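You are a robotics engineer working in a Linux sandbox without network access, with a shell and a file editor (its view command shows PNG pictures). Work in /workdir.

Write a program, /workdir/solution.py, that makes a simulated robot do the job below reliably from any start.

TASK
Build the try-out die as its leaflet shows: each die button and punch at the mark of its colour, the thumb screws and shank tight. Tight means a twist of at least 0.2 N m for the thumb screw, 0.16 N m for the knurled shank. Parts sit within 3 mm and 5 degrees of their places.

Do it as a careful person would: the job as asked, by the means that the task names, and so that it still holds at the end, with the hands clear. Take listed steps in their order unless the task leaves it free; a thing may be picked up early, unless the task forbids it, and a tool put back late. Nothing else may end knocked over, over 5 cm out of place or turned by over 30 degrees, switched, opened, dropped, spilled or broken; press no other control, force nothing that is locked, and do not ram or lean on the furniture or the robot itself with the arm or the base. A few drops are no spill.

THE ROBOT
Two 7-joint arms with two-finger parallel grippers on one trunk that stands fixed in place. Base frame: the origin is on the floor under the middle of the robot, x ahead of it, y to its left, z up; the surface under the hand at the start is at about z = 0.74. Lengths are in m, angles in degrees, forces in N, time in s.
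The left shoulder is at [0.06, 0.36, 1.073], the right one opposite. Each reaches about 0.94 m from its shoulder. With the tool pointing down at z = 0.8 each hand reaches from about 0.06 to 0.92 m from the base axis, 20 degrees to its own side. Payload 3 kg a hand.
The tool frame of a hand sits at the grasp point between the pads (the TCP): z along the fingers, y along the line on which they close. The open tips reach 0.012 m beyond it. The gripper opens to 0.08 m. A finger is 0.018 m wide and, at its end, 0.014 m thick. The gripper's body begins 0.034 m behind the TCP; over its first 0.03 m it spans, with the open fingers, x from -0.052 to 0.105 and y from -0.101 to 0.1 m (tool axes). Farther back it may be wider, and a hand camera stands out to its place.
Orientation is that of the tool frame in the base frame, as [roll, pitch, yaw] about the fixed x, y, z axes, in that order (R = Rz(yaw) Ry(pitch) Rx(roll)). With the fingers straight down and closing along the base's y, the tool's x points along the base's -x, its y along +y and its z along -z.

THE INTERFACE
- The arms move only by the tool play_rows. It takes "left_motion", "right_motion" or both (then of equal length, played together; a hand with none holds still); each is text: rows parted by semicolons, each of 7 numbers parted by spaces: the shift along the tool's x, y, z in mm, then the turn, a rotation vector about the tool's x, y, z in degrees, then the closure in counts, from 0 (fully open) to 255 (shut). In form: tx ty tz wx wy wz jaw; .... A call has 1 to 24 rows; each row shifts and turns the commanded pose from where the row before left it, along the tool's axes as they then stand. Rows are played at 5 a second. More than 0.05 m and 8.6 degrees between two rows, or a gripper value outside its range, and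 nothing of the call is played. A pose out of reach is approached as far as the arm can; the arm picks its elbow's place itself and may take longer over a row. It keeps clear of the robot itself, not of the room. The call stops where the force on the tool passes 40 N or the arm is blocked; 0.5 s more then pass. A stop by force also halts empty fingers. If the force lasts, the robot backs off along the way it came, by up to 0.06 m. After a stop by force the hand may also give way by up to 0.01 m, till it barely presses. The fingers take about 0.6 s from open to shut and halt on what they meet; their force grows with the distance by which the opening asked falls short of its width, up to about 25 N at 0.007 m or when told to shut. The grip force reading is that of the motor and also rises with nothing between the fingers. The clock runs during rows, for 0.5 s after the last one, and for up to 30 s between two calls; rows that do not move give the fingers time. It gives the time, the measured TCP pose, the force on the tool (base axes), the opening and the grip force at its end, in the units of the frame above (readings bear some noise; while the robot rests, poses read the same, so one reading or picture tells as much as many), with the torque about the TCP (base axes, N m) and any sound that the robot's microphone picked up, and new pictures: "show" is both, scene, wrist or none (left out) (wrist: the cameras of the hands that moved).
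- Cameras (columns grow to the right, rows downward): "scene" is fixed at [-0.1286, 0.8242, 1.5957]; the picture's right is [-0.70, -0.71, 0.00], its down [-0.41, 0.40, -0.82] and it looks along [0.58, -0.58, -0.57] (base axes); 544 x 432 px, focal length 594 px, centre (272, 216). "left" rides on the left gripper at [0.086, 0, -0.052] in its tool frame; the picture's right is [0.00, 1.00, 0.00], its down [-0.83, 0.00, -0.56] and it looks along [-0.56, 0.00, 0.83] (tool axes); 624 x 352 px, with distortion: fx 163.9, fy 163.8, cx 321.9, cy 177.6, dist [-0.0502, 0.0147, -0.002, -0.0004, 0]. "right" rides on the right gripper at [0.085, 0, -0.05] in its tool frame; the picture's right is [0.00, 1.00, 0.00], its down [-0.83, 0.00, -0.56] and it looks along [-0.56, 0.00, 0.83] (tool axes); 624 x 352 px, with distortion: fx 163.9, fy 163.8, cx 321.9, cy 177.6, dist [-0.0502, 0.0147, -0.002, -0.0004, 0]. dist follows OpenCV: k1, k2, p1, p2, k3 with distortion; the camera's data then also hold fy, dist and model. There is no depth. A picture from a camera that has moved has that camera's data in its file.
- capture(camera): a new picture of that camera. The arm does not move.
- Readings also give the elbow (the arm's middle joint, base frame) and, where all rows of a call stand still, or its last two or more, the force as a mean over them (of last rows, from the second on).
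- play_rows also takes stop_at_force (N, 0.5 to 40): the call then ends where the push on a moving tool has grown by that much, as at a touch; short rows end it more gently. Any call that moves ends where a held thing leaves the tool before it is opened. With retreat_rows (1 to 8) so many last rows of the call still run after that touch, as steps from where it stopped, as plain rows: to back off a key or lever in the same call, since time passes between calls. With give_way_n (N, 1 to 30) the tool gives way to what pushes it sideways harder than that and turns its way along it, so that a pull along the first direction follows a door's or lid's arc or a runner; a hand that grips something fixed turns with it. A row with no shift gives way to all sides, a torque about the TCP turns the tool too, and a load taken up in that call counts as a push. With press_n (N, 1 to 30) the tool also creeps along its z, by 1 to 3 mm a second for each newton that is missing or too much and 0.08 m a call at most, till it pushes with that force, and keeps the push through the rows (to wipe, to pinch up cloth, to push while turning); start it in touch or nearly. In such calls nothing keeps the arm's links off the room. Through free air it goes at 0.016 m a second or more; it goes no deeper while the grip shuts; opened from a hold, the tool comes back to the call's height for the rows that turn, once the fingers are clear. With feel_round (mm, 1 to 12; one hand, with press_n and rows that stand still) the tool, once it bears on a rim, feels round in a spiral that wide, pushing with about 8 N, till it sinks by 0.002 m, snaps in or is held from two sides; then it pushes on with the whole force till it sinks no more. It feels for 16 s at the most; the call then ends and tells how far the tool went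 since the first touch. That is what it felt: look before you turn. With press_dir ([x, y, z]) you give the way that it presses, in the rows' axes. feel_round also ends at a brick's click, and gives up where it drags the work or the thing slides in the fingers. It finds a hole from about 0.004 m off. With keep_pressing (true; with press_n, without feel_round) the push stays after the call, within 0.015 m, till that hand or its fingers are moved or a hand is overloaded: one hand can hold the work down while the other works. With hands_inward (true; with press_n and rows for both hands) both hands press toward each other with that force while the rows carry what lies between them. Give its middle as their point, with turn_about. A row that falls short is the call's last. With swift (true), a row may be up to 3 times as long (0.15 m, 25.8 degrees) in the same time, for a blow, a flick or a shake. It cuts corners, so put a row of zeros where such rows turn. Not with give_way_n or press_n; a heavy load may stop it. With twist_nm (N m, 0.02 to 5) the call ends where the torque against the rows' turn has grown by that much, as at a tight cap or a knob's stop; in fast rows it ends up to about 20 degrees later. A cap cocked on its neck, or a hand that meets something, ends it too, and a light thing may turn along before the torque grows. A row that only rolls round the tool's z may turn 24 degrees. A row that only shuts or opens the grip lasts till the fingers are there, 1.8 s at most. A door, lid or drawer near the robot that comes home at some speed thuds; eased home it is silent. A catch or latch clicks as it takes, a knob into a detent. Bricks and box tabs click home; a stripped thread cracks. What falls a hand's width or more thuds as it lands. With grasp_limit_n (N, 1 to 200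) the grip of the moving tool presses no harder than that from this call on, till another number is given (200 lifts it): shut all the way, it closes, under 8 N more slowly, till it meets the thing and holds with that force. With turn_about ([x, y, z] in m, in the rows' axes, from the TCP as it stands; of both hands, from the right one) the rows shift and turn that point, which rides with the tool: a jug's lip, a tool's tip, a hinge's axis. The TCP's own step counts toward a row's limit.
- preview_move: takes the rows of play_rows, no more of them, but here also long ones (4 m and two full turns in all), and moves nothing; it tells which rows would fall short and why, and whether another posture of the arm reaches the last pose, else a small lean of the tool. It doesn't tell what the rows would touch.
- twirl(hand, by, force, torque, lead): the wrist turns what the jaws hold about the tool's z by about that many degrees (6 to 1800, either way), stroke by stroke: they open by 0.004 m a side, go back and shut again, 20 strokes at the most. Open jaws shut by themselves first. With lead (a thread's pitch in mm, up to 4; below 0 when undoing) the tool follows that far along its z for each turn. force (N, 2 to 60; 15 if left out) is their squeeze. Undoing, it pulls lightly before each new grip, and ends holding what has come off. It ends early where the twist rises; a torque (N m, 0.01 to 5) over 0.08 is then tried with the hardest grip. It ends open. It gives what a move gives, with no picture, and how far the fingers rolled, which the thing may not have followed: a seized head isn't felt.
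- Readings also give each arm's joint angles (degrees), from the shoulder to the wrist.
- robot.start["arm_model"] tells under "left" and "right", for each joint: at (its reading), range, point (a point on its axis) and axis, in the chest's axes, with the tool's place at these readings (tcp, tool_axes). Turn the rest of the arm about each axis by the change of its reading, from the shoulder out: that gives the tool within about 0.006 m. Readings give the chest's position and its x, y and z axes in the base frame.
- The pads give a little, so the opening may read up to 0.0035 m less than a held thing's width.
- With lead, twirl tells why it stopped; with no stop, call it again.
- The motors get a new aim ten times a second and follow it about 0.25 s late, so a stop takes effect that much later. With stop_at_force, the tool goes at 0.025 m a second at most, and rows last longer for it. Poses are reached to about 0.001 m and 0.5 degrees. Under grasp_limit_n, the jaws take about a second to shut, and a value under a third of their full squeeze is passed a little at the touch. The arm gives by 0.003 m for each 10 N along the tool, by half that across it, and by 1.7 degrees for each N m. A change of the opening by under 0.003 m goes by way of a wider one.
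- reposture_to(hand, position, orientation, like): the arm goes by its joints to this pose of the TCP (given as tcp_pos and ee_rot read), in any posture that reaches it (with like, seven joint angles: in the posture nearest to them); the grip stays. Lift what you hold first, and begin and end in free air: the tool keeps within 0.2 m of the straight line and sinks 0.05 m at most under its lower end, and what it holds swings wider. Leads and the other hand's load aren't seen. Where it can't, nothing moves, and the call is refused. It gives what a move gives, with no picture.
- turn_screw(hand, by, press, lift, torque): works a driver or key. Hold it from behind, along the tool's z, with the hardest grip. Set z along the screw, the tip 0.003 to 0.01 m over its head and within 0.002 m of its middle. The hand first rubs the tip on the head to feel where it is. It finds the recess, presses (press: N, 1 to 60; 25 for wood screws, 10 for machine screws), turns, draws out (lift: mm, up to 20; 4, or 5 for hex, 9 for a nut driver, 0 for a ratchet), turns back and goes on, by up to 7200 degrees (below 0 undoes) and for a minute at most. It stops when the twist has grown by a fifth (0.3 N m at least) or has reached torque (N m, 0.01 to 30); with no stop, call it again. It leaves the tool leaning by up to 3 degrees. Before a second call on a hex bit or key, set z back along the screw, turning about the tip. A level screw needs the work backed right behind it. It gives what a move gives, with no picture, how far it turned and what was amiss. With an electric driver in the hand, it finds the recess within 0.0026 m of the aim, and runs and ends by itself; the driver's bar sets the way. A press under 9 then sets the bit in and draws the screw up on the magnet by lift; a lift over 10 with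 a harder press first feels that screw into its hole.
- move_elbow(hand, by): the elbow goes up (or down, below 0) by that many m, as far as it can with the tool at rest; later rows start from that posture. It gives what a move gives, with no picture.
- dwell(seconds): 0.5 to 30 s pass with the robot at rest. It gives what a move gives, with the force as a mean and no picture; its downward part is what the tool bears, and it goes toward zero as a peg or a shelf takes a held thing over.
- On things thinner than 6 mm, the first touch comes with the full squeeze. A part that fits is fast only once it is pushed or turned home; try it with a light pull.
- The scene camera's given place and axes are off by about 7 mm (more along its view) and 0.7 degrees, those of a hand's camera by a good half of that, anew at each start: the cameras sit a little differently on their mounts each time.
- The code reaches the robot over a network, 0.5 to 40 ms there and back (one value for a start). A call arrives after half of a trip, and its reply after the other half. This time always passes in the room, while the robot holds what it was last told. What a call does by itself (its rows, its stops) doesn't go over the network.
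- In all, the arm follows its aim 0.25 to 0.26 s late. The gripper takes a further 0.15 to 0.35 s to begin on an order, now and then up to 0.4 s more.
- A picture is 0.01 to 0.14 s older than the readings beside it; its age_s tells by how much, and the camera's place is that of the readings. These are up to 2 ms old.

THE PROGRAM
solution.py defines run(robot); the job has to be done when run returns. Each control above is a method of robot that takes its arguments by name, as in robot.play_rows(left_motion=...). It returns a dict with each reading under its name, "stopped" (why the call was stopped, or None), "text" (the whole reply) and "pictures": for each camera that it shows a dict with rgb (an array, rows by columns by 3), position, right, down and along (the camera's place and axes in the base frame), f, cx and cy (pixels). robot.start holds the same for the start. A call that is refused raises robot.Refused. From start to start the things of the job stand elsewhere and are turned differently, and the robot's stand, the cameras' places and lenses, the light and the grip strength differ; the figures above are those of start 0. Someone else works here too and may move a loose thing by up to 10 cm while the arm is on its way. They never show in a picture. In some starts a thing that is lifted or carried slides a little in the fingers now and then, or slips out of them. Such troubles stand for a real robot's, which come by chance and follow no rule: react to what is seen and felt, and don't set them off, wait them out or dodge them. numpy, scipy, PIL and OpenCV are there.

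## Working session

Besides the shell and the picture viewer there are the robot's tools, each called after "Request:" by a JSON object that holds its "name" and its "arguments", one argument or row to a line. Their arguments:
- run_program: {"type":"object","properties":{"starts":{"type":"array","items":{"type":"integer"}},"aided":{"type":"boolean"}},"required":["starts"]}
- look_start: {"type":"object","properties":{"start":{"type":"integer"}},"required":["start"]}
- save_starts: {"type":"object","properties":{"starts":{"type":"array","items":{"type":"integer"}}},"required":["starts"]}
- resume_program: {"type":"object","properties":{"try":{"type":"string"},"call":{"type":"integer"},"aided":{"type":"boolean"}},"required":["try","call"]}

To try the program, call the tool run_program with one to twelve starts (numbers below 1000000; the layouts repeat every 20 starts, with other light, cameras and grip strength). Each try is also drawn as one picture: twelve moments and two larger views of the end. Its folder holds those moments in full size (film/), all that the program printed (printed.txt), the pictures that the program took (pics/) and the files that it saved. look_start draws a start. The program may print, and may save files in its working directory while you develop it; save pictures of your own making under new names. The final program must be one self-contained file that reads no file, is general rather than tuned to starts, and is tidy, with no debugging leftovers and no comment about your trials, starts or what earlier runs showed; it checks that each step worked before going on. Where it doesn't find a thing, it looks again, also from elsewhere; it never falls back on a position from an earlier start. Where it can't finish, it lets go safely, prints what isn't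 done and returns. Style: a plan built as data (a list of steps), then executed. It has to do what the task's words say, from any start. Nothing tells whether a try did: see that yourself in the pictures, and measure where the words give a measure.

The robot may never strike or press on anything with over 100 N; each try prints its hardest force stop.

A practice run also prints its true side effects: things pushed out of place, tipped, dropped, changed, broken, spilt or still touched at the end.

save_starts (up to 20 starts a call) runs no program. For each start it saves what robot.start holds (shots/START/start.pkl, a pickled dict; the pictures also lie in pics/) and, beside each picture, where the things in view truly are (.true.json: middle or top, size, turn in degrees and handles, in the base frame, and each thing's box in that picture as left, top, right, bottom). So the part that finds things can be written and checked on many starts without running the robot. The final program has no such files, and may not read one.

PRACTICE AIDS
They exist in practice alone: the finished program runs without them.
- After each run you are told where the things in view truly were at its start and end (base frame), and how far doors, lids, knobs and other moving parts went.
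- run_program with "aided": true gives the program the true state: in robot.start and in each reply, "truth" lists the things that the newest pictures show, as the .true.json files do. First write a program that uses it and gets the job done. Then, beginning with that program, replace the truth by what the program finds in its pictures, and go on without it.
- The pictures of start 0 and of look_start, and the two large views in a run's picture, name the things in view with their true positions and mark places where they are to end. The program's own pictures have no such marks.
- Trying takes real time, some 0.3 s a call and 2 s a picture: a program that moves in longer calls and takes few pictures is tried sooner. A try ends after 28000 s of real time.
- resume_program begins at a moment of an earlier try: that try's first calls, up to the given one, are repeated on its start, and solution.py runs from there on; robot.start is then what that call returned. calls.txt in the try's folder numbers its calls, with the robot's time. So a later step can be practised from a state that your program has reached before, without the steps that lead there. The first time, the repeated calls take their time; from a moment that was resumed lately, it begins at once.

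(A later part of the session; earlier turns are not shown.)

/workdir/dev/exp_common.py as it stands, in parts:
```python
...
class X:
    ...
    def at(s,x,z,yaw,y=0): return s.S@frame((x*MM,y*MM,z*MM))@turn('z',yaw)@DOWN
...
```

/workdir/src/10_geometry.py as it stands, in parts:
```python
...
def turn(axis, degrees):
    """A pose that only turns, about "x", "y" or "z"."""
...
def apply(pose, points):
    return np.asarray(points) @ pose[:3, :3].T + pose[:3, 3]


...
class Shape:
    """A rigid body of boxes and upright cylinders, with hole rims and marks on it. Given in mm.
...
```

View /workdir/view/a.png

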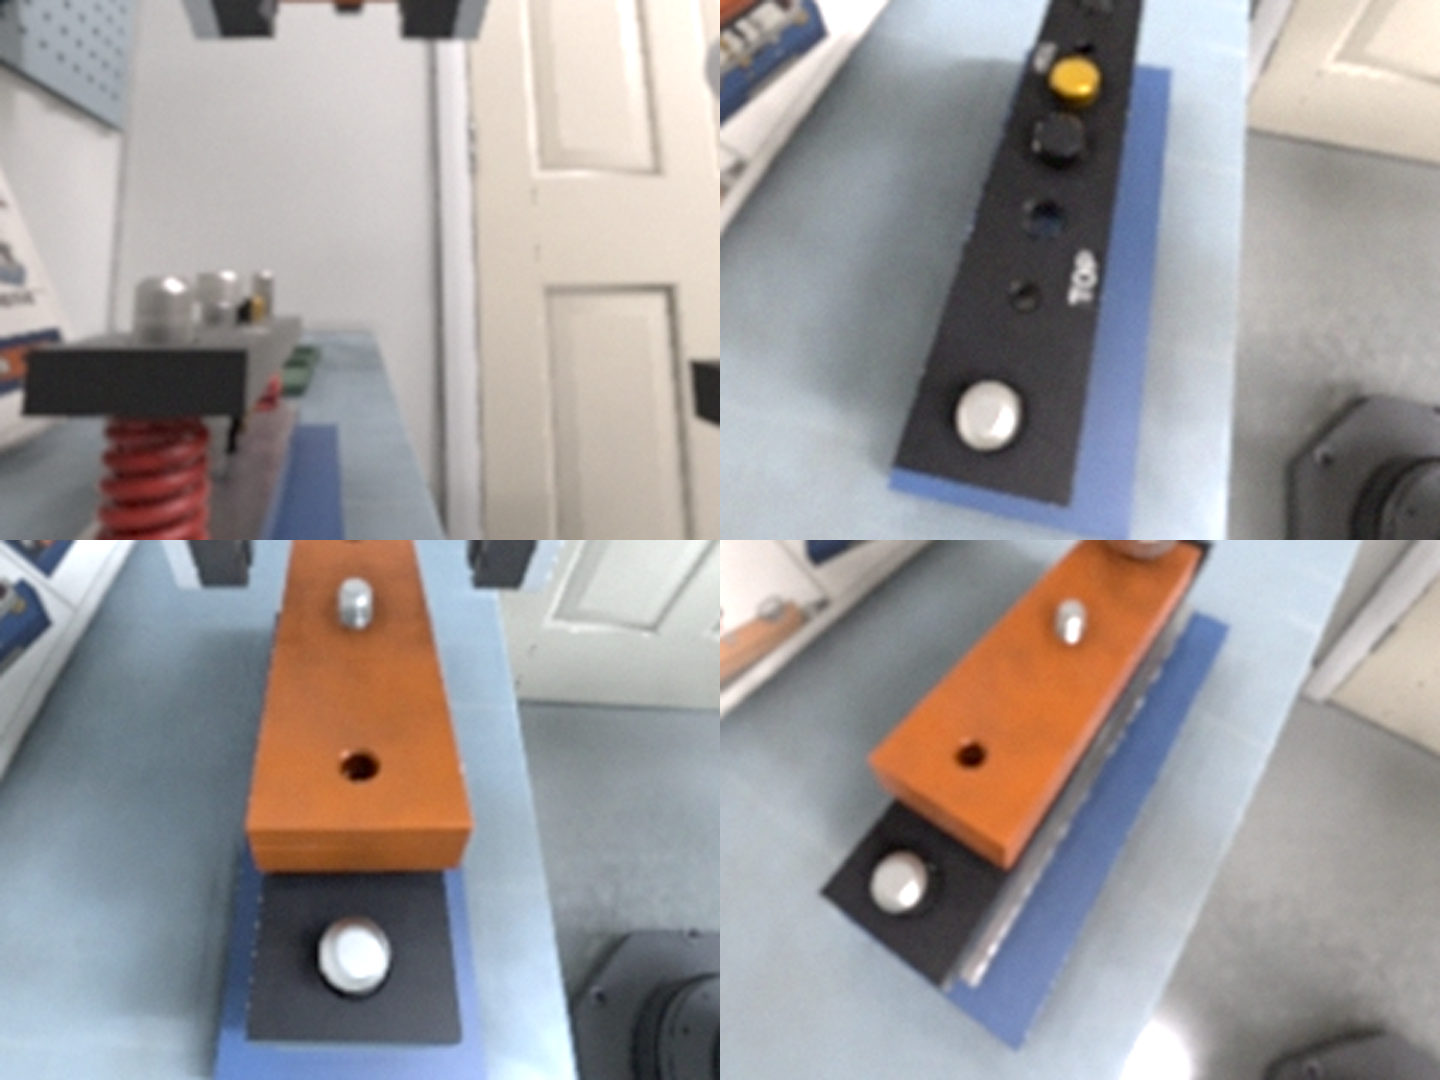

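View /workdir/view/b.png

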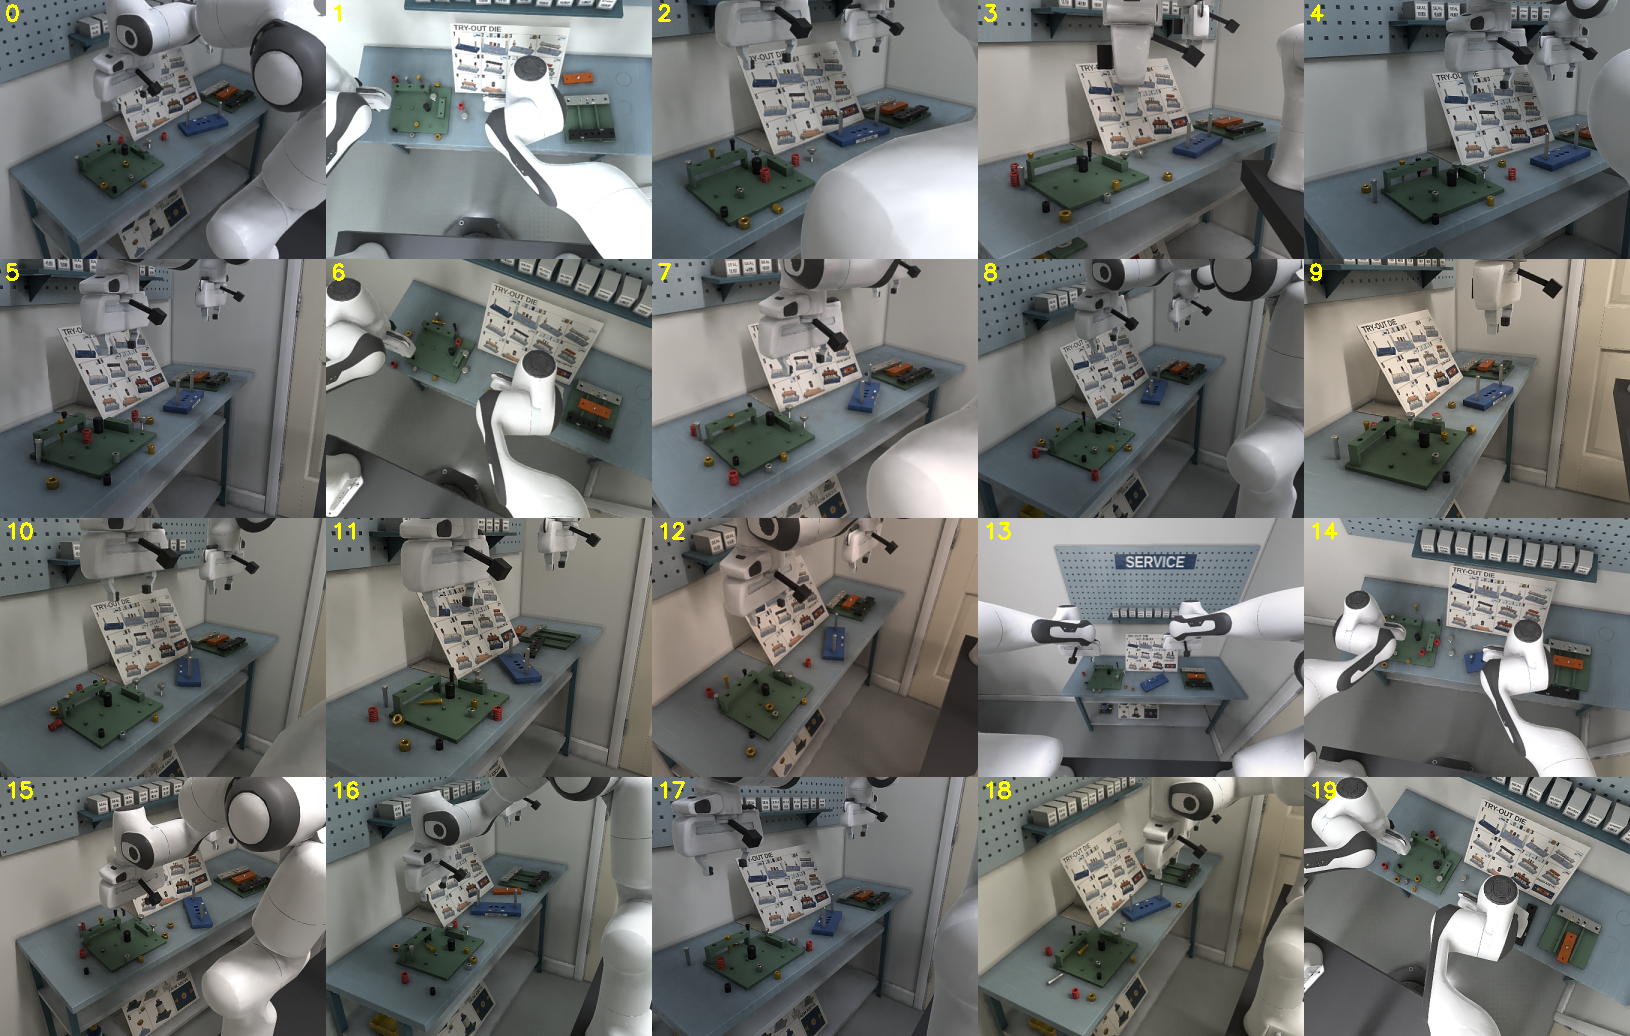

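```bash
cd /workdir; python - <<'E'
import pickle,cv2,numpy as np
d=pickle.load(open(f'runs/011_start0/q17.pkl','rb'));im=d['pic']['rgb'][200:300,260:400,::-1][::-1,::-1]
a=cv2.resize(im,None,fx=4,fy=4,interpolation=cv2.INTER_CUBIC)[:352,:]
ims=[np.pad(a,((0,0),(0,624-a.shape[1]),(0,0)))]
for n in (0,3,18,13):
    s=pickle.load(open(f'shots/{n}/start.pkl','rb'))
    for c in('left','right'): ims.append(s['pictures'][c]['rgb'][::-1,::-1,::-1])
cv2.imwrite('view/a.png',np.vstack([np.hstack(ims[i:i+3]) for i in range(0,9,3)]))
print({k:v for k,v in s['pictures']['left'].items() if k!='rgb'});print({k:v for k,v in s['pictures']['scene'].items() if k!='rgb'}); print(s['arm_model']['right']); print(s.keys())
E
```

```text
{'position': array([0.4007, 0.325 , 1.1228]), 'right': array([1.1e-03, 1.0e+00, 3.0e-04]), 'down': array([ 0.8266, -0.0011,  0.5627]), 'along': array([ 5.627e-01, -3.000e-04, -8.266e-01]), 'f': 163.9, 'cx': 321.9, 'cy': 177.6, 'fy': 163.8, 'dist': array([-0.0502,  0.0147, -0.002 , -0.0004,  0.    ]), 'model': 'radial', 'age_s': 0.097}
{'position': array([-0.0693,  0.0018,  1.5272]), 'right': array([ 0.0194, -0.9998,  0.    ]), 'down': array([-0.5733, -0.0111, -0.8193]), 'along': array([ 0.8191,  0.0159, -0.5734]), 'f': 226.0, 'cx': 272.0, 'cy': 216.0, 'age_s': 0.084}
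{'at': [12.99, -7.02, 5.73, 125.29, 0.8, 61.7, 18.3], 'range': [[-164.0, 164.0], [-99.0, 99.0], [-164.0, 164.0], [6.0, 174.0], [-164.0, 164.0], [-33.0, 179.0], [-209.0, 119.0]], 'point': [[0.06, -0.36, 0.0], [0.06, -0.36, 0.0], [0.0224, -0.3687, 0.3136], [0.0999, -0.3423, 0.3237], [0.4577, -0.2228, 0.2142], [0.4577, -0.2228, 0.2142], [0.5412, -0.1952, 0.1072]], 'axis': [[0.0, 0.0, 1.0], [-0.2248, 0.9744, 0.0], [-0.119, -0.0275, 0.9925], [-0.3202, 0.9473, -0.0122], [0.8359, 0.2765, -0.4742], [-0.314, 0.9494, 0.0001], [-0.0001, 0.0, -1.0]], 'slides': [False, False, False, False, False, False, False], 'tcp': [0.5412, -0.1952, 0.0072], 'tool_axes': [[-1.0, 0.0, 0.0001], [0.0, 1.0, 0.0], [-0.0001, 0.0, -1.0]]}
dict_keys(['stopped', 'text', 't', 'left_tcp_pos', 'left_ee_rot', 'left_wrist_force', 'left_wrist_torque', 'left_grip_width', 'left_grasp_force', 'left_joint angles', 'left_elbow', 'right_tcp_pos', 'right_ee_rot', 'right_wrist_force', 'right_wrist_torque', 'right_grip_width', 'right_grasp_force', 'right_joint angles', 'right_elbow', 'chest position', 'chest axes', 'head pan, tilt', 'pictures', 'arm_model'])
```

View /workdir/view/a.png

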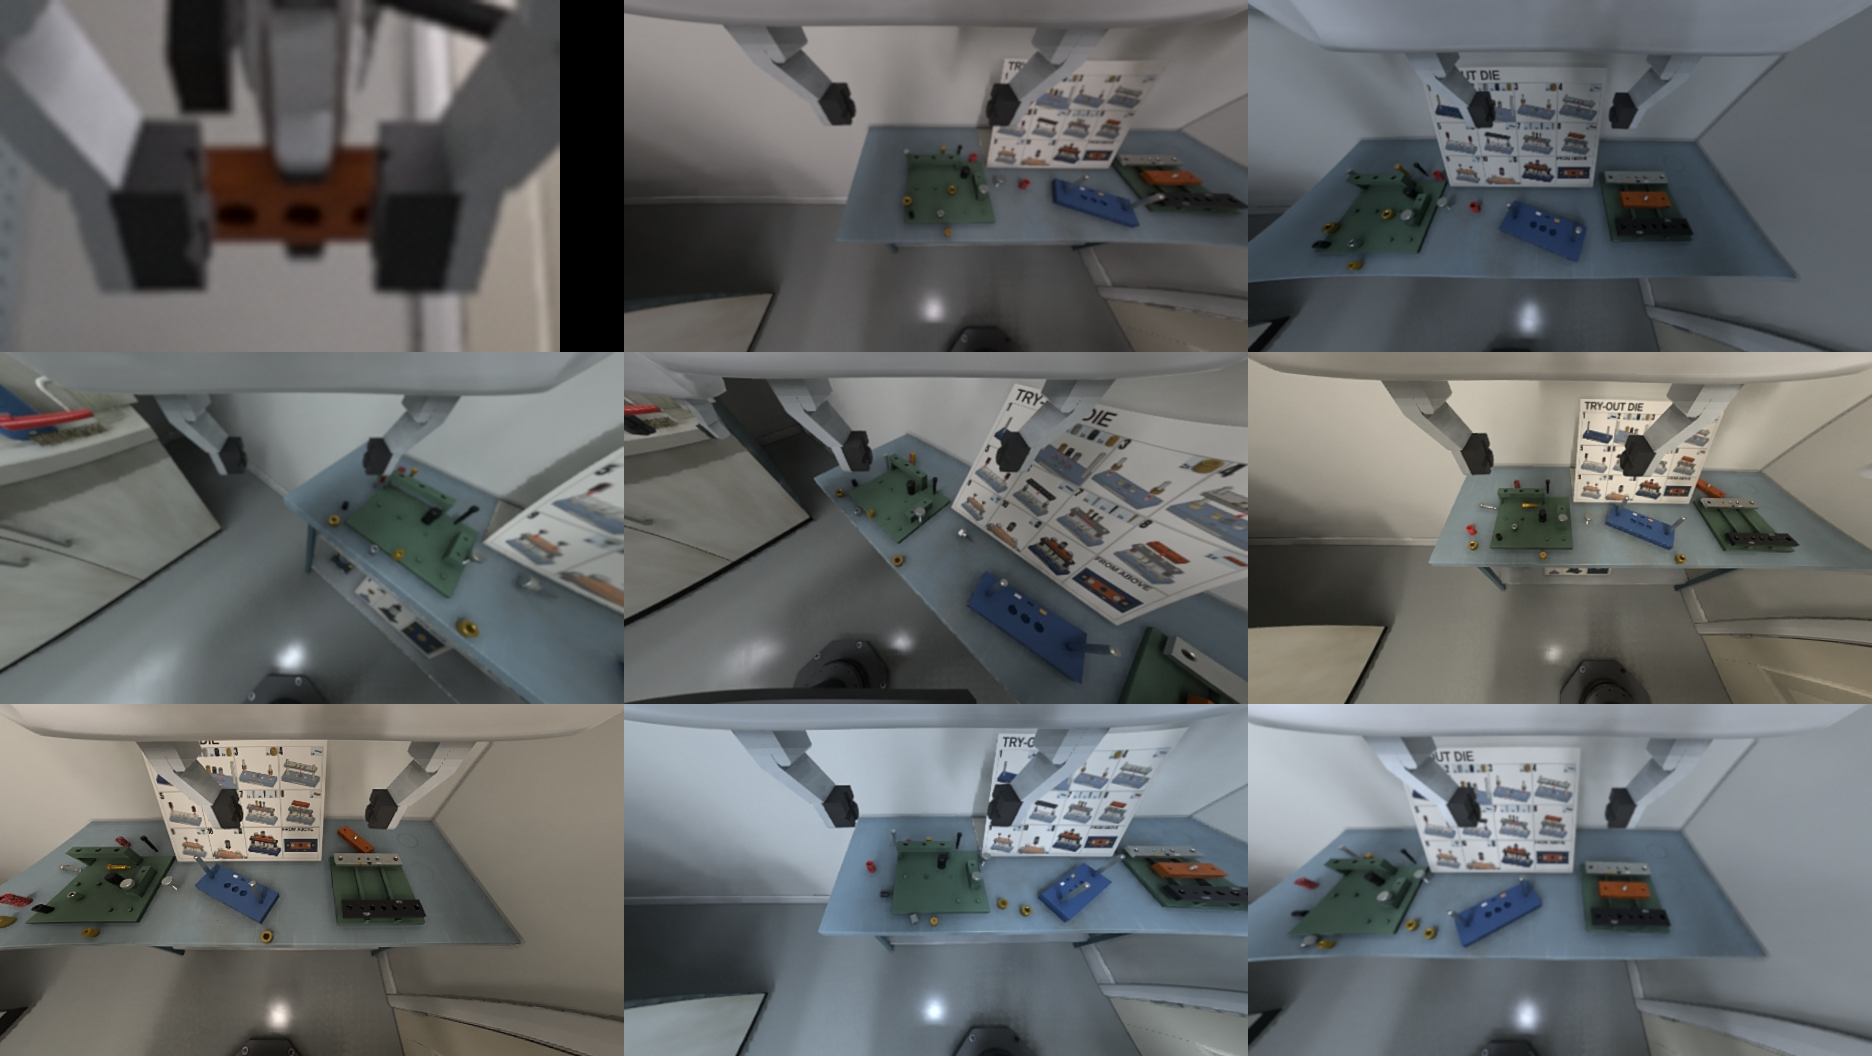

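```bash
cd /workdir; tail -n 42 runs/011_start0/calls.txt | cut -c1-170 | head -24; ls runs/011_start0/film; python - <<'E'
import pickle,cv2,numpy as np,glob
for f in sorted(glob.glob('runs/011_start0/q*.pkl')):
    d=pickle.load(open(f,'rb'));print(f[-7:],d['read']['t'],[(t['name'][:7],t['centre'],t['tilt']) for t in d['truth'] if 'screw' in t['name'] or 'collar' in t['name']])
E
```

```text
253 498.7 s twirl
254 499.7 s dwell
255 499.7 s capture
256 500.6 s play_rows
257 504.9 s play_rows
258 506.1 s play_rows
259 506.8 s play_rows
260 507.5 s play_rows
261 508.2 s play_rows
262 509.3 s play_rows
263 511.0 s play_rows
264 511.7 s play_rows
265 513.4 s play_rows
266 514.1 s play_rows
267 514.8 s play_rows
268 517.7 s play_rows
269 518.7 s dwell
270 518.7 s capture
271 520.7 s twirl
272 521.7 s dwell
273 521.7 s capture
274 522.7 s play_rows
275 524.8 s play_rows
276 526.1 s play_rows
00_0s.png
01_24s.png
02_49s.png
03_66s.png
04_89s.png
05_116s.png
06_145s.png
07_182s.png
08_226s.png
09_265s.png
10_403s.png
11_545s.png
q00.pkl 19.1 [('brass c', [0.643, 0.227, 0.76], 0), ('brass c', [0.609, 0.351, 0.76], 0), ('thumb s', [0.631, 0.148, 0.775], 0), ('thumb s', [0.671, 0.084, 0.761], 0)]
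q01.pkl 39.2 [('brass c', [0.599, 0.287, 0.76], 0), ('brass c', [0.609, 0.351, 0.76], 0), ('thumb s', [0.631, 0.148, 0.775], 0), ('thumb s', [0.671, 0.084, 0.761], 0)]
q02.pkl 61.7 [('brass c', [0.599, 0.287, 0.76], 0), ('brass c', [0.587, -0.026, 0.77], 0), ('thumb s', [0.631, 0.148, 0.775], 0), ('thumb s', [0.671, 0.084, 0.761], 0)]
q03.pkl 77.6 [('brass c', [0.599, 0.287, 0.76], 0), ('brass c', [0.587, -0.026, 0.77], 0), ('thumb s', [0.631, 0.148, 0.775], 0), ('thumb s', [0.671, 0.084, 0.761], 0)]
q04.pkl 88.7 [('brass c', [0.599, 0.287, 0.76], 0), ('brass c', [0.587, -0.026, 0.77], 0), ('thumb s', [0.631, 0.148, 0.775], 0), ('thumb s', [0.671, 0.084, 0.761], 0)]
q05.pkl 99.8 [('brass c', [0.599, 0.287, 0.76], 0), ('brass c', [0.587, -0.026, 0.77], 0), ('thumb s', [0.631, 0.148, 0.775], 0), ('thumb s', [0.671, 0.084, 0.761], 0)]
q06.pkl 106.5 [('brass c', [0.599, 0.287, 0.76], 0), ('brass c', [0.587, -0.026, 0.77], 0), ('thumb s', [0.631, 0.148, 0.775], 0), ('thumb s', [0.671, 0.084, 0.761], 0)]
q07.pkl 126.4 [('brass c', [0.599, 0.287, 0.76], 0), ('brass c', [0.587, -0.026, 0.77], 0), ('thumb s', [0.631, 0.148, 0.775], 0), ('thumb s', [0.671, 0.084, 0.761], 0)]
q08.pkl 148.2 [('brass c', [0.599, 0.287, 0.76], 0), ('brass c', [0.587, -0.026, 0.77], 0), ('thumb s', [0.631, 0.148, 0.775], 0), ('thumb s', [0.671, 0.084, 0.761], 0)]
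q09.pkl 163.2 [('brass c', [0.599, 0.287, 0.76], 0), ('brass c', [0.587, -0.026, 0.77], 0), ('thumb s', [0.631, 0.148, 0.775], 0), ('thumb s', [0.671, 0.084, 0.761], 0)]
q10.pkl 173.8 [('brass c', [0.599, 0.287, 0.76], 0), ('brass c', [0.587, -0.026, 0.77], 0), ('thumb s', [0.631, 0.148, 0.775], 0), ('thumb s', [0.671, 0.084, 0.761], 0)]
q11.pkl 183.1 [('brass c', [0.599, 0.287, 0.76], 0), ('brass c', [0.587, -0.026, 0.77], 0), ('thumb s', [0.631, 0.148, 0.775], 0), ('thumb s', [0.671, 0.084, 0.761], 0)]
q12.pkl 189.5 [('brass c', [0.599, 0.287, 0.76], 0), ('brass c', [0.587, -0.026, 0.77], 0), ('thumb s', [0.631, 0.148, 0.775], 0), ('thumb s', [0.671, 0.084, 0.761], 0)]
q13.pkl 211.5 [('brass c', [0.599, 0.287, 0.76], 0), ('brass c', [0.587, -0.026, 0.77], 1), ('thumb s', [0.631, 0.148, 0.775], 0), ('thumb s', [0.671, 0.084, 0.761], 0)]
q14.pkl 233.7 [('brass c', [0.599, 0.287, 0.76], 0), ('brass c', [0.587, -0.026, 0.77], 1), ('thumb s', [0.631, 0.148, 0.775], 0), ('thumb s', [0.671, 0.084, 0.761], 0)]
q15.pkl 255.5 [('brass c', [0.599, 0.287, 0.76], 0), ('brass c', [0.587, -0.026, 0.77], 1), ('thumb s', [0.631, 0.148, 0.775], 0), ('thumb s', [0.671, 0.084, 0.761], 0)]
q16.pkl 271.4 [('brass c', [0.599, 0.287, 0.76], 0), ('brass c', [0.587, -0.026, 0.77], 1), ('thumb s', [0.631, 0.148, 0.775], 0), ('thumb s', [0.671, 0.084, 0.761], 0)]
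q17.pkl 284.3 [('brass c', [0.599, 0.287, 0.76], 0), ('brass c', [0.587, -0.026, 0.77], 1), ('thumb s', [0.631, 0.148, 0.775], 0), ('thumb s', [0.671, 0.084, 0.761], 0)]
q18.pkl 292.2 [('brass c', [0.599, 0.287, 0.76], 0), ('brass c', [0.587, -0.026, 0.77], 1), ('thumb s', [0.631, 0.148, 0.775], 0), ('thumb s', [0.671, 0.084, 0.761], 0)]
q19.pkl 300.7 [('brass c', [0.599, 0.287, 0.76], 0), ('brass c', [0.587, -0.026, 0.77], 1), ('thumb s', [0.631, 0.148, 0.775], 0), ('thumb s', [0.671, 0.084, 0.761], 0)]
q20.pkl 307.1 [('brass c', [0.599, 0.287, 0.76], 0), ('brass c', [0.587, -0.026, 0.77], 1), ('thumb s', [0.631, 0.148, 0.775], 0), ('thumb s', [0.671, 0.084, 0.761], 0)]
q21.pkl 323.7 [('brass c', [0.599, 0.287, 0.76], 0), ('brass c', [0.587, -0.026, 0.77], 1), ('thumb s', [0.593, -0.149, 0.862], 1), ('thumb s', [0.671, 0.084, 0.761], 0)]
q22.pkl 403.9 [('brass c', [0.599, 0.287, 0.76], 0), ('brass c', [0.587, -0.026, 0.77], 1), ('thumb s', [0.592, -0.151, 0.839], 4), ('thumb s', [0.671, 0.084, 0.761], 0)]
q23.pkl 469.1 [('brass c', [0.599, 0.287, 0.76], 0), ('brass c', [0.587, -0.026, 0.77], 1), ('thumb s', [0.592, -0.151, 0.838], 4), ('thumb s', [0.671, 0.084, 0.761], 0)]
q24.pkl 499.7 [('brass c', [0.599, 0.287, 0.76], 0), ('brass c', [0.587, -0.026, 0.77], 1), ('thumb s', [0.592, -0.151, 0.837], 4), ('thumb s', [0.671, 0.084, 0.761], 0)]
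q25.pkl 518.7 [('brass c', [0.599, 0.287, 0.76], 0), ('brass c', [0.587, -0.026, 0.77], 1), ('thumb s', [0.593, -0.151, 0.838], 4), ('thumb s', [0.71, 0.128, 0.773], 180)]
q26.pkl 521.7 [('brass c', [0.599, 0.287, 0.76], 0), ('brass c', [0.587, -0.026, 0.77], 1), ('thumb s', [0.593, -0.151, 0.838], 4), ('thumb s', [0.71, 0.128, 0.773], 180)]
q27.pkl 539.6 [('brass c', [0.599, 0.287, 0.76], 0), ('brass c', [0.587, -0.026, 0.77], 1), ('thumb s', [0.593, -0.151, 0.838], 4), ('thumb s', [0.71, 0.128, 0.773], 180)]
q28.pkl 542.6 [('brass c', [0.599, 0.287, 0.76], 0), ('brass c', [0.587, -0.026, 0.77], 1), ('thumb s', [0.593, -0.151, 0.838], 4), ('thumb s', [0.71, 0.128, 0.773], 180)]
q29.pkl 544.5 [('brass c', [0.599, 0.287, 0.76], 0), ('brass c', [0.587, -0.026, 0.77], 1), ('thumb s', [0.593, -0.151, 0.838], 4), ('thumb s', [0.71, 0.128, 0.773], 180)]
```

```bash
cd /workdir; cat > dev/c1.py <<'E'
exec(open('src/10_geometry.py').read())
import pickle
np.set_printoptions(precision=2,suppress=True)
def proj(p,X):
    R=np.stack([p['right'],p['down'],p['along']],1);d=(X-p['position'])@R;z=np.maximum(d[...,2],1e-3);x=d[...,0]/z;y=d[...,1]/z
    k1,k2,p1,p2,k3=p['dist'];r2=x*x+y*y;k=1+k1*r2+k2*r2*r2
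    return np.stack([x*k*p['f']+p['cx'],y*k*p['fy']+p['cy']],-1).astype('f')
ims=[]
for n in range(20):
    s=pickle.load(open(f'shots/{n}/start.pkl','rb'));row=[]
    for c in('left','right'):
        p=s['pictures'][c];L=np.log(p['rgb'].astype('f')+4)
        ch=lambda v:np.array([v[0]-v[1],v[2]-v[1]])
        med=np.median(L.reshape(-1,3)-L[...,1].reshape(-1,1),0);body=np.median(L[338:,200:420].reshape(-1,3),0)
        X=np.stack(np.meshgrid(np.arange(.53,.72,.01),np.arange(-.5,.3,.01),[.74]),-1).reshape(-1,3)
        if n==3: X=apply(turn('z',-52),X)
        uv=proj(p,X).astype(int);ok=(uv[:,0]>0)&(uv[:,0]<624)&(uv[:,1]>0)&(uv[:,1]<352);b=np.median(L[uv[ok,1],uv[ok,0]],0)
        row.append(f"med {ch(med)} body-med {ch(body)-ch(med)} bench-med {ch(b)-ch(med)} lum {np.exp(b[1]):.0f}/{np.exp(np.median(L[...,1])):.0f}")
    print(n,' | '.join(row))
E
python dev/c1.py
```

```text
0 med [ 0.03 -0.01] body-med [0.01 0.01] bench-med [-0.1   0.12] lum 72/91 | med [-0.06  0.06] body-med [0.02 0.01] bench-med [-0.06  0.14] lum 68/97
1 med [-0.04 -0.01] body-med [0.01 0.01] bench-med [-0.14  0.11] lum 89/118 | med [-0.01 -0.02] body-med [0.02 0.01] bench-med [-0.13  0.11] lum 80/107
2 med [-0.02 -0.02] body-med [0.01 0.01] bench-med [-0.17  0.06] lum 77/98 | med [-0.02  0.01] body-med [0.02 0.01] bench-med [-0.15  0.09] lum 75/108
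3 med [-0.05  0.  ] body-med [0.02 0.  ] bench-med [-0.11  0.  ] lum 92/113 | med [-0.02 -0.01] body-med [0.02 0.02] bench-med [-0.17 -0.03] lum 78/101
4 med [-0.1   0.05] body-med [0.02 0.02] bench-med [-0.08  0.18] lum 79/105 | med [-0.14  0.06] body-med [0.02 0.  ] bench-med [-0.09  0.2 ] lum 73/100
5 med [-0.01  0.01] body-med [0.02 0.02] bench-med [-0.11  0.12] lum 79/105 | med [ 0.04 -0.02] body-med [ 0.01 -0.  ] bench-med [-0.1   0.14] lum 67/94
6 med [-0.01 -0.06] body-med [0.01 0.  ] bench-med [-0.13  0.08] lum 93/116 | med [ 0.   -0.05] body-med [0.02 0.  ] bench-med [-0.1   0.07] lum 82/106
7 med [-0.07  0.02] body-med [0.02 0.02] bench-med [-0.09  0.21] lum 90/125 | med [-0.06  0.  ] body-med [0.   0.01] bench-med [-0.05  0.24] lum 97/144
8 med [-0.03  0.  ] body-med [0.01 0.01] bench-med [-0.17  0.03] lum 81/103 | med [-0.07  0.02] body-med [0.02 0.01] bench-med [-0.15  0.06] lum 76/104
9 med [ 0.01 -0.06] body-med [0.02 0.01] bench-med [-0.03  0.2 ] lum 61/76 | med [ 0.05 -0.06] body-med [ 0.01 -0.  ] bench-med [0.01 0.2 ] lum 88/126
10 med [ 0.03 -0.06] body-med [0.   0.01] bench-med [-0.16  0.03] lum 82/102 | med [ 0.05 -0.09] body-med [0.02 0.01] bench-med [-0.15  0.05] lum 77/100
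11 med [ 0.02 -0.07] body-med [0.01 0.02] bench-med [-0.16 -0.01] lum 83/107 | med [-0.02 -0.02] body-med [0.01 0.01] bench-med [-0.17  0.01] lum 81/109
12 med [ 0.   -0.05] body-med [0.01 0.  ] bench-med [-0.1   0.09] lum 85/106 | med [ 0.   -0.03] body-med [0.01 0.  ] bench-med [-0.09  0.11] lum 79/109
13 med [-0.09  0.06] body-med [0.01 0.02] bench-med [-0.04  0.18] lum 98/127 | med [-0.06  0.04] body-med [0.02 0.  ] bench-med [-0.05  0.15] lum 94/128
14 med [-0.01  0.  ] body-med [0.   0.01] bench-med [-0.11  0.13] lum 86/103 | med [ 0.   -0.02] body-med [ 0.01 -0.  ] bench-med [-0.07  0.15] lum 96/130
15 med [-0.01 -0.05] body-med [ 0.02 -0.01] bench-med [-0.11  0.15] lum 93/105 | med [ 0.01 -0.05] body-med [0.02 0.  ] bench-med [-0.02  0.17] lum 79/100
16 med [-0.05 -0.02] body-med [0.01 0.02] bench-med [-0.04  0.14] lum 84/109 | med [-0.02 -0.05] body-med [0.02 0.02] bench-med [-0.06  0.15] lum 72/111
17 med [ 0.   -0.02] body-med [0.   0.01] bench-med [-0.17  0.08] lum 83/98 | med [-0.04  0.  ] body-med [0.02 0.01] bench-med [-0.13  0.1 ] lum 76/102
18 med [ 0.03 -0.09] body-med [0.02 0.  ] bench-med [-0.11  0.17] lum 98/123 | med [ 0.05 -0.09] body-med [ 0.02 -0.01] bench-med [-0.09  0.15] lum 89/112
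19 med [ 0.04 -0.03] body-med [0.01 0.02] bench-med [-0.16  0.03] lum 81/107 | med [ 0.01 -0.02] body-med [0.02 0.01] bench-med [-0.17  0.05] lum 100/138
```

```bash
cd /workdir; cat > dev/c2.py <<'E'
exec(open('dev/c1.py').read().split('ims=[]')[0])
ims=[]
for n in range(20):
    s=pickle.load(open(f'shots/{n}/start.pkl','rb'))
    p=s['pictures']['right'];im=p['rgb'].astype('f');w=np.median(im[338:,200:420].reshape(-1,3),0);im=im/w*w.mean();im*=150/np.median(im)
    im=np.clip(im,0,255).astype('uint8')[::-1,::-1,::-1][110:300,60:500].copy();cv2.putText(im,str(n),(5,20),0,.7,(0,255,255),2);ims.append(im)
cv2.imwrite('view/a.png',np.vstack([np.hstack(ims[i:i+4]) for i in range(0,20,4)]))
E
python dev/c2.py
```

```text
(no output)
```

View /workdir/view/a.png

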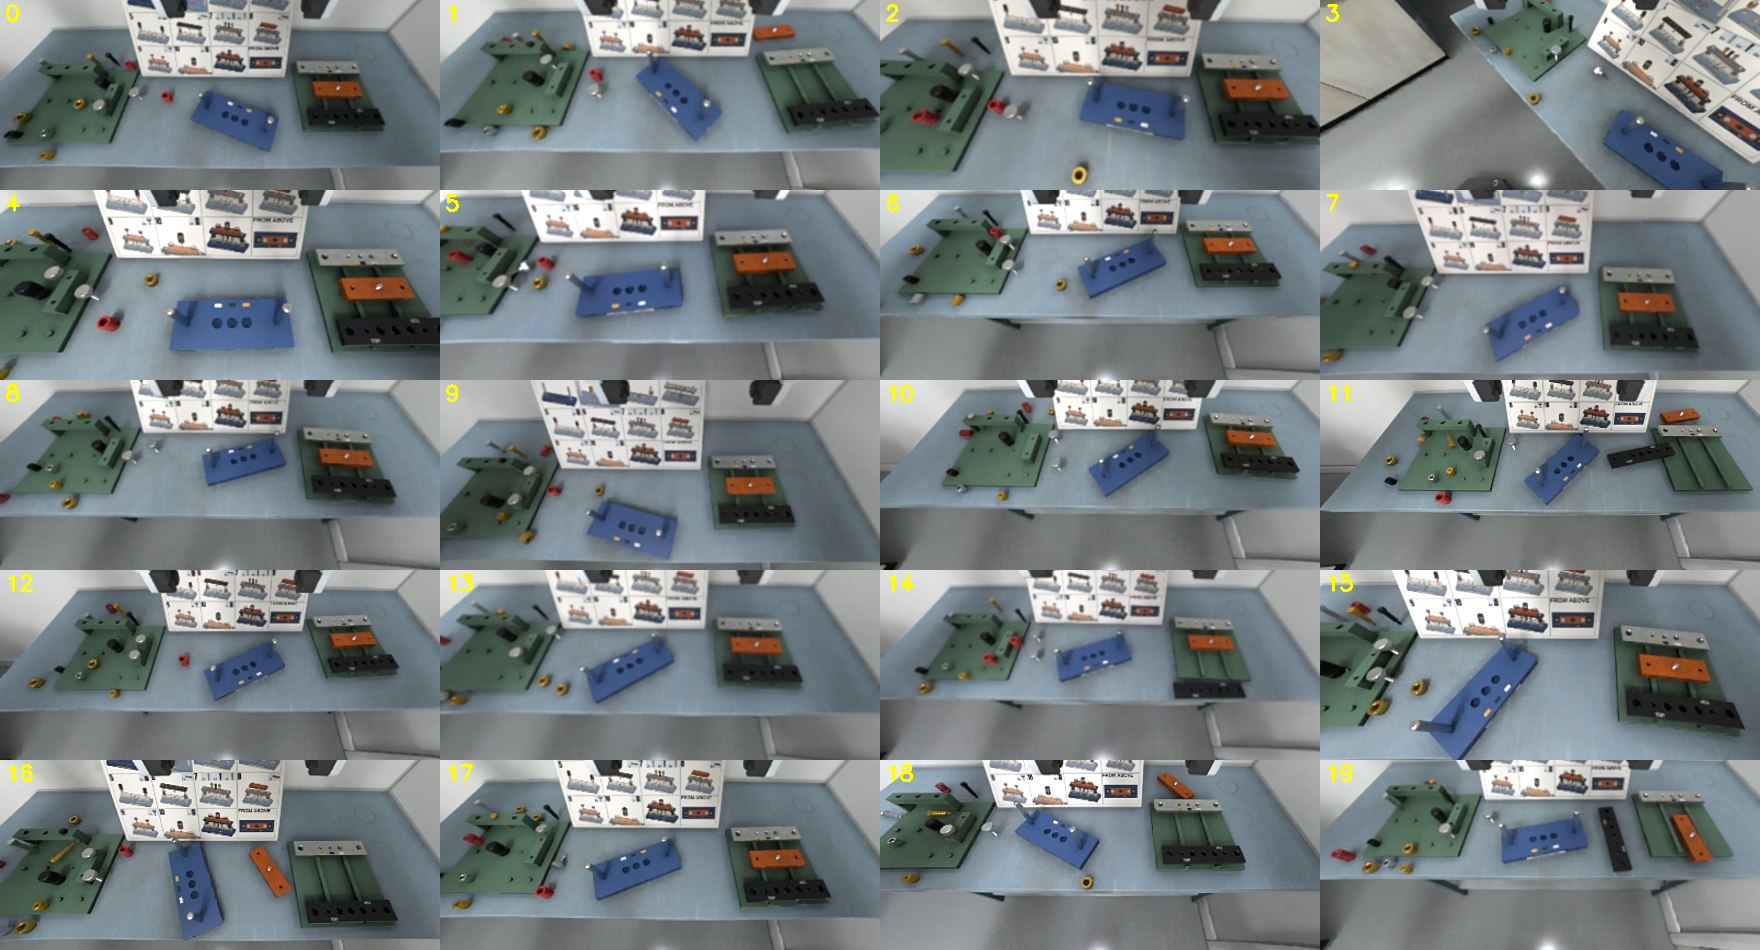

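```bash
cd /workdir
cat > dev/c3.py <<'E'
exec(open('dev/c1.py').read().split('ims=[]')[0])
H=np.zeros((400,400));C=np.zeros((400,400,3));H2=np.zeros((400,400));C2=np.zeros((400,400,3))
for n in range(20):
    s=pickle.load(open(f'shots/{n}/start.pkl','rb'))
    for c in ('left','right'):
        p=s['pictures'][c];im=p['rgb'].astype('f');w=np.median(im[338:,200:420].reshape(-1,3),0);im=im/w*w.mean();im*=120/np.median(im)
        im=cv2.GaussianBlur(im,(0,0),0.7)[50:240,100:520].reshape(-1,3);L=np.log(im+6)
        a=np.clip((L[:,0]-L[:,1])*200+160,0,399).astype(int);b=np.clip((L[:,2]-L[:,1])*200+260,0,399).astype(int);l=np.clip(im[:,1]*1.5,0,399).astype(int)
        np.add.at(H,(b,a),1);np.add.at(C,(b,a),im);np.add.at(H2,(l,a),1);np.add.at(C2,(l,a),im)
out=[]
for H,C in((H,C),(H2,C2)):
    A=(np.clip(C/np.maximum(H,1)[...,None]*1.6,0,255)).astype('uint8')[...,::-1];B=cv2.applyColorMap((np.log1p(H)/np.log1p(H.max())*255).astype('uint8'),cv2.COLORMAP_TURBO)
    for k in range(0,400,20): B[k,::4]=255;B[::4,k]=255
    out.append(np.hstack([A,B]))
cv2.imwrite('view/a.png',cv2.resize(np.vstack(out),None,fx=1.4,fy=1.4))
E
python dev/c3.py
```

```text
(no output)
```

View /workdir/view/a.png

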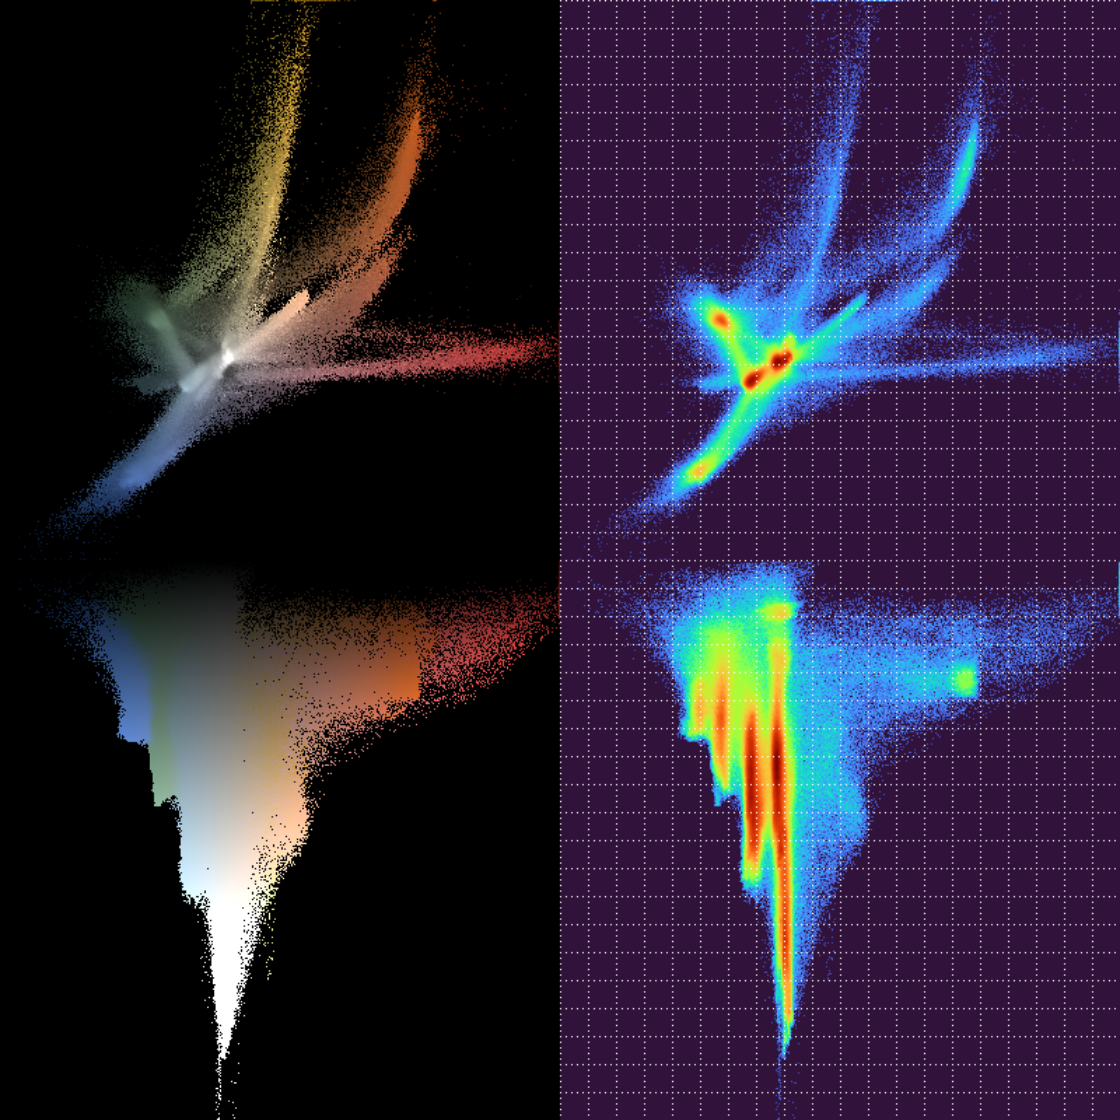

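```bash
cd /workdir; cat > dev/c4.py <<'E'
exec(open('dev/c1.py').read().split('ims=[]')[0])
B=Shape(boxes=[(513,930,-720,520,739,740),(835,945,-450,150,1130,1145),(944,945,-740,-739,740,1300),(400,945,-740,-739,740,741)],spacing=10)
ims=[]
for n,dy in ((1,0),(13,.05),(9,.05),(16,0),(14,0),(18,.1)):
    s=pickle.load(open(f'shots/{n}/start.pkl','rb'));p=s['pictures']['scene'];p['dist']=[0]*5;p['fy']=p['f']
    im=p['rgb'][...,::-1].copy();im=np.clip(im*(130/np.median(im)),0,255).astype('uint8')
    for u in proj(p,B.edges[:,:3]+(0,dy,0)): cv2.circle(im,(int(u[0]),int(u[1])),1,(255,0,255),-1)
    ims.append(im)
cv2.imwrite('view/a.png',np.vstack([np.hstack(ims[i:i+3]) for i in range(0,6,3)]))
E
python dev/c4.py
```

```text
(no output)
```

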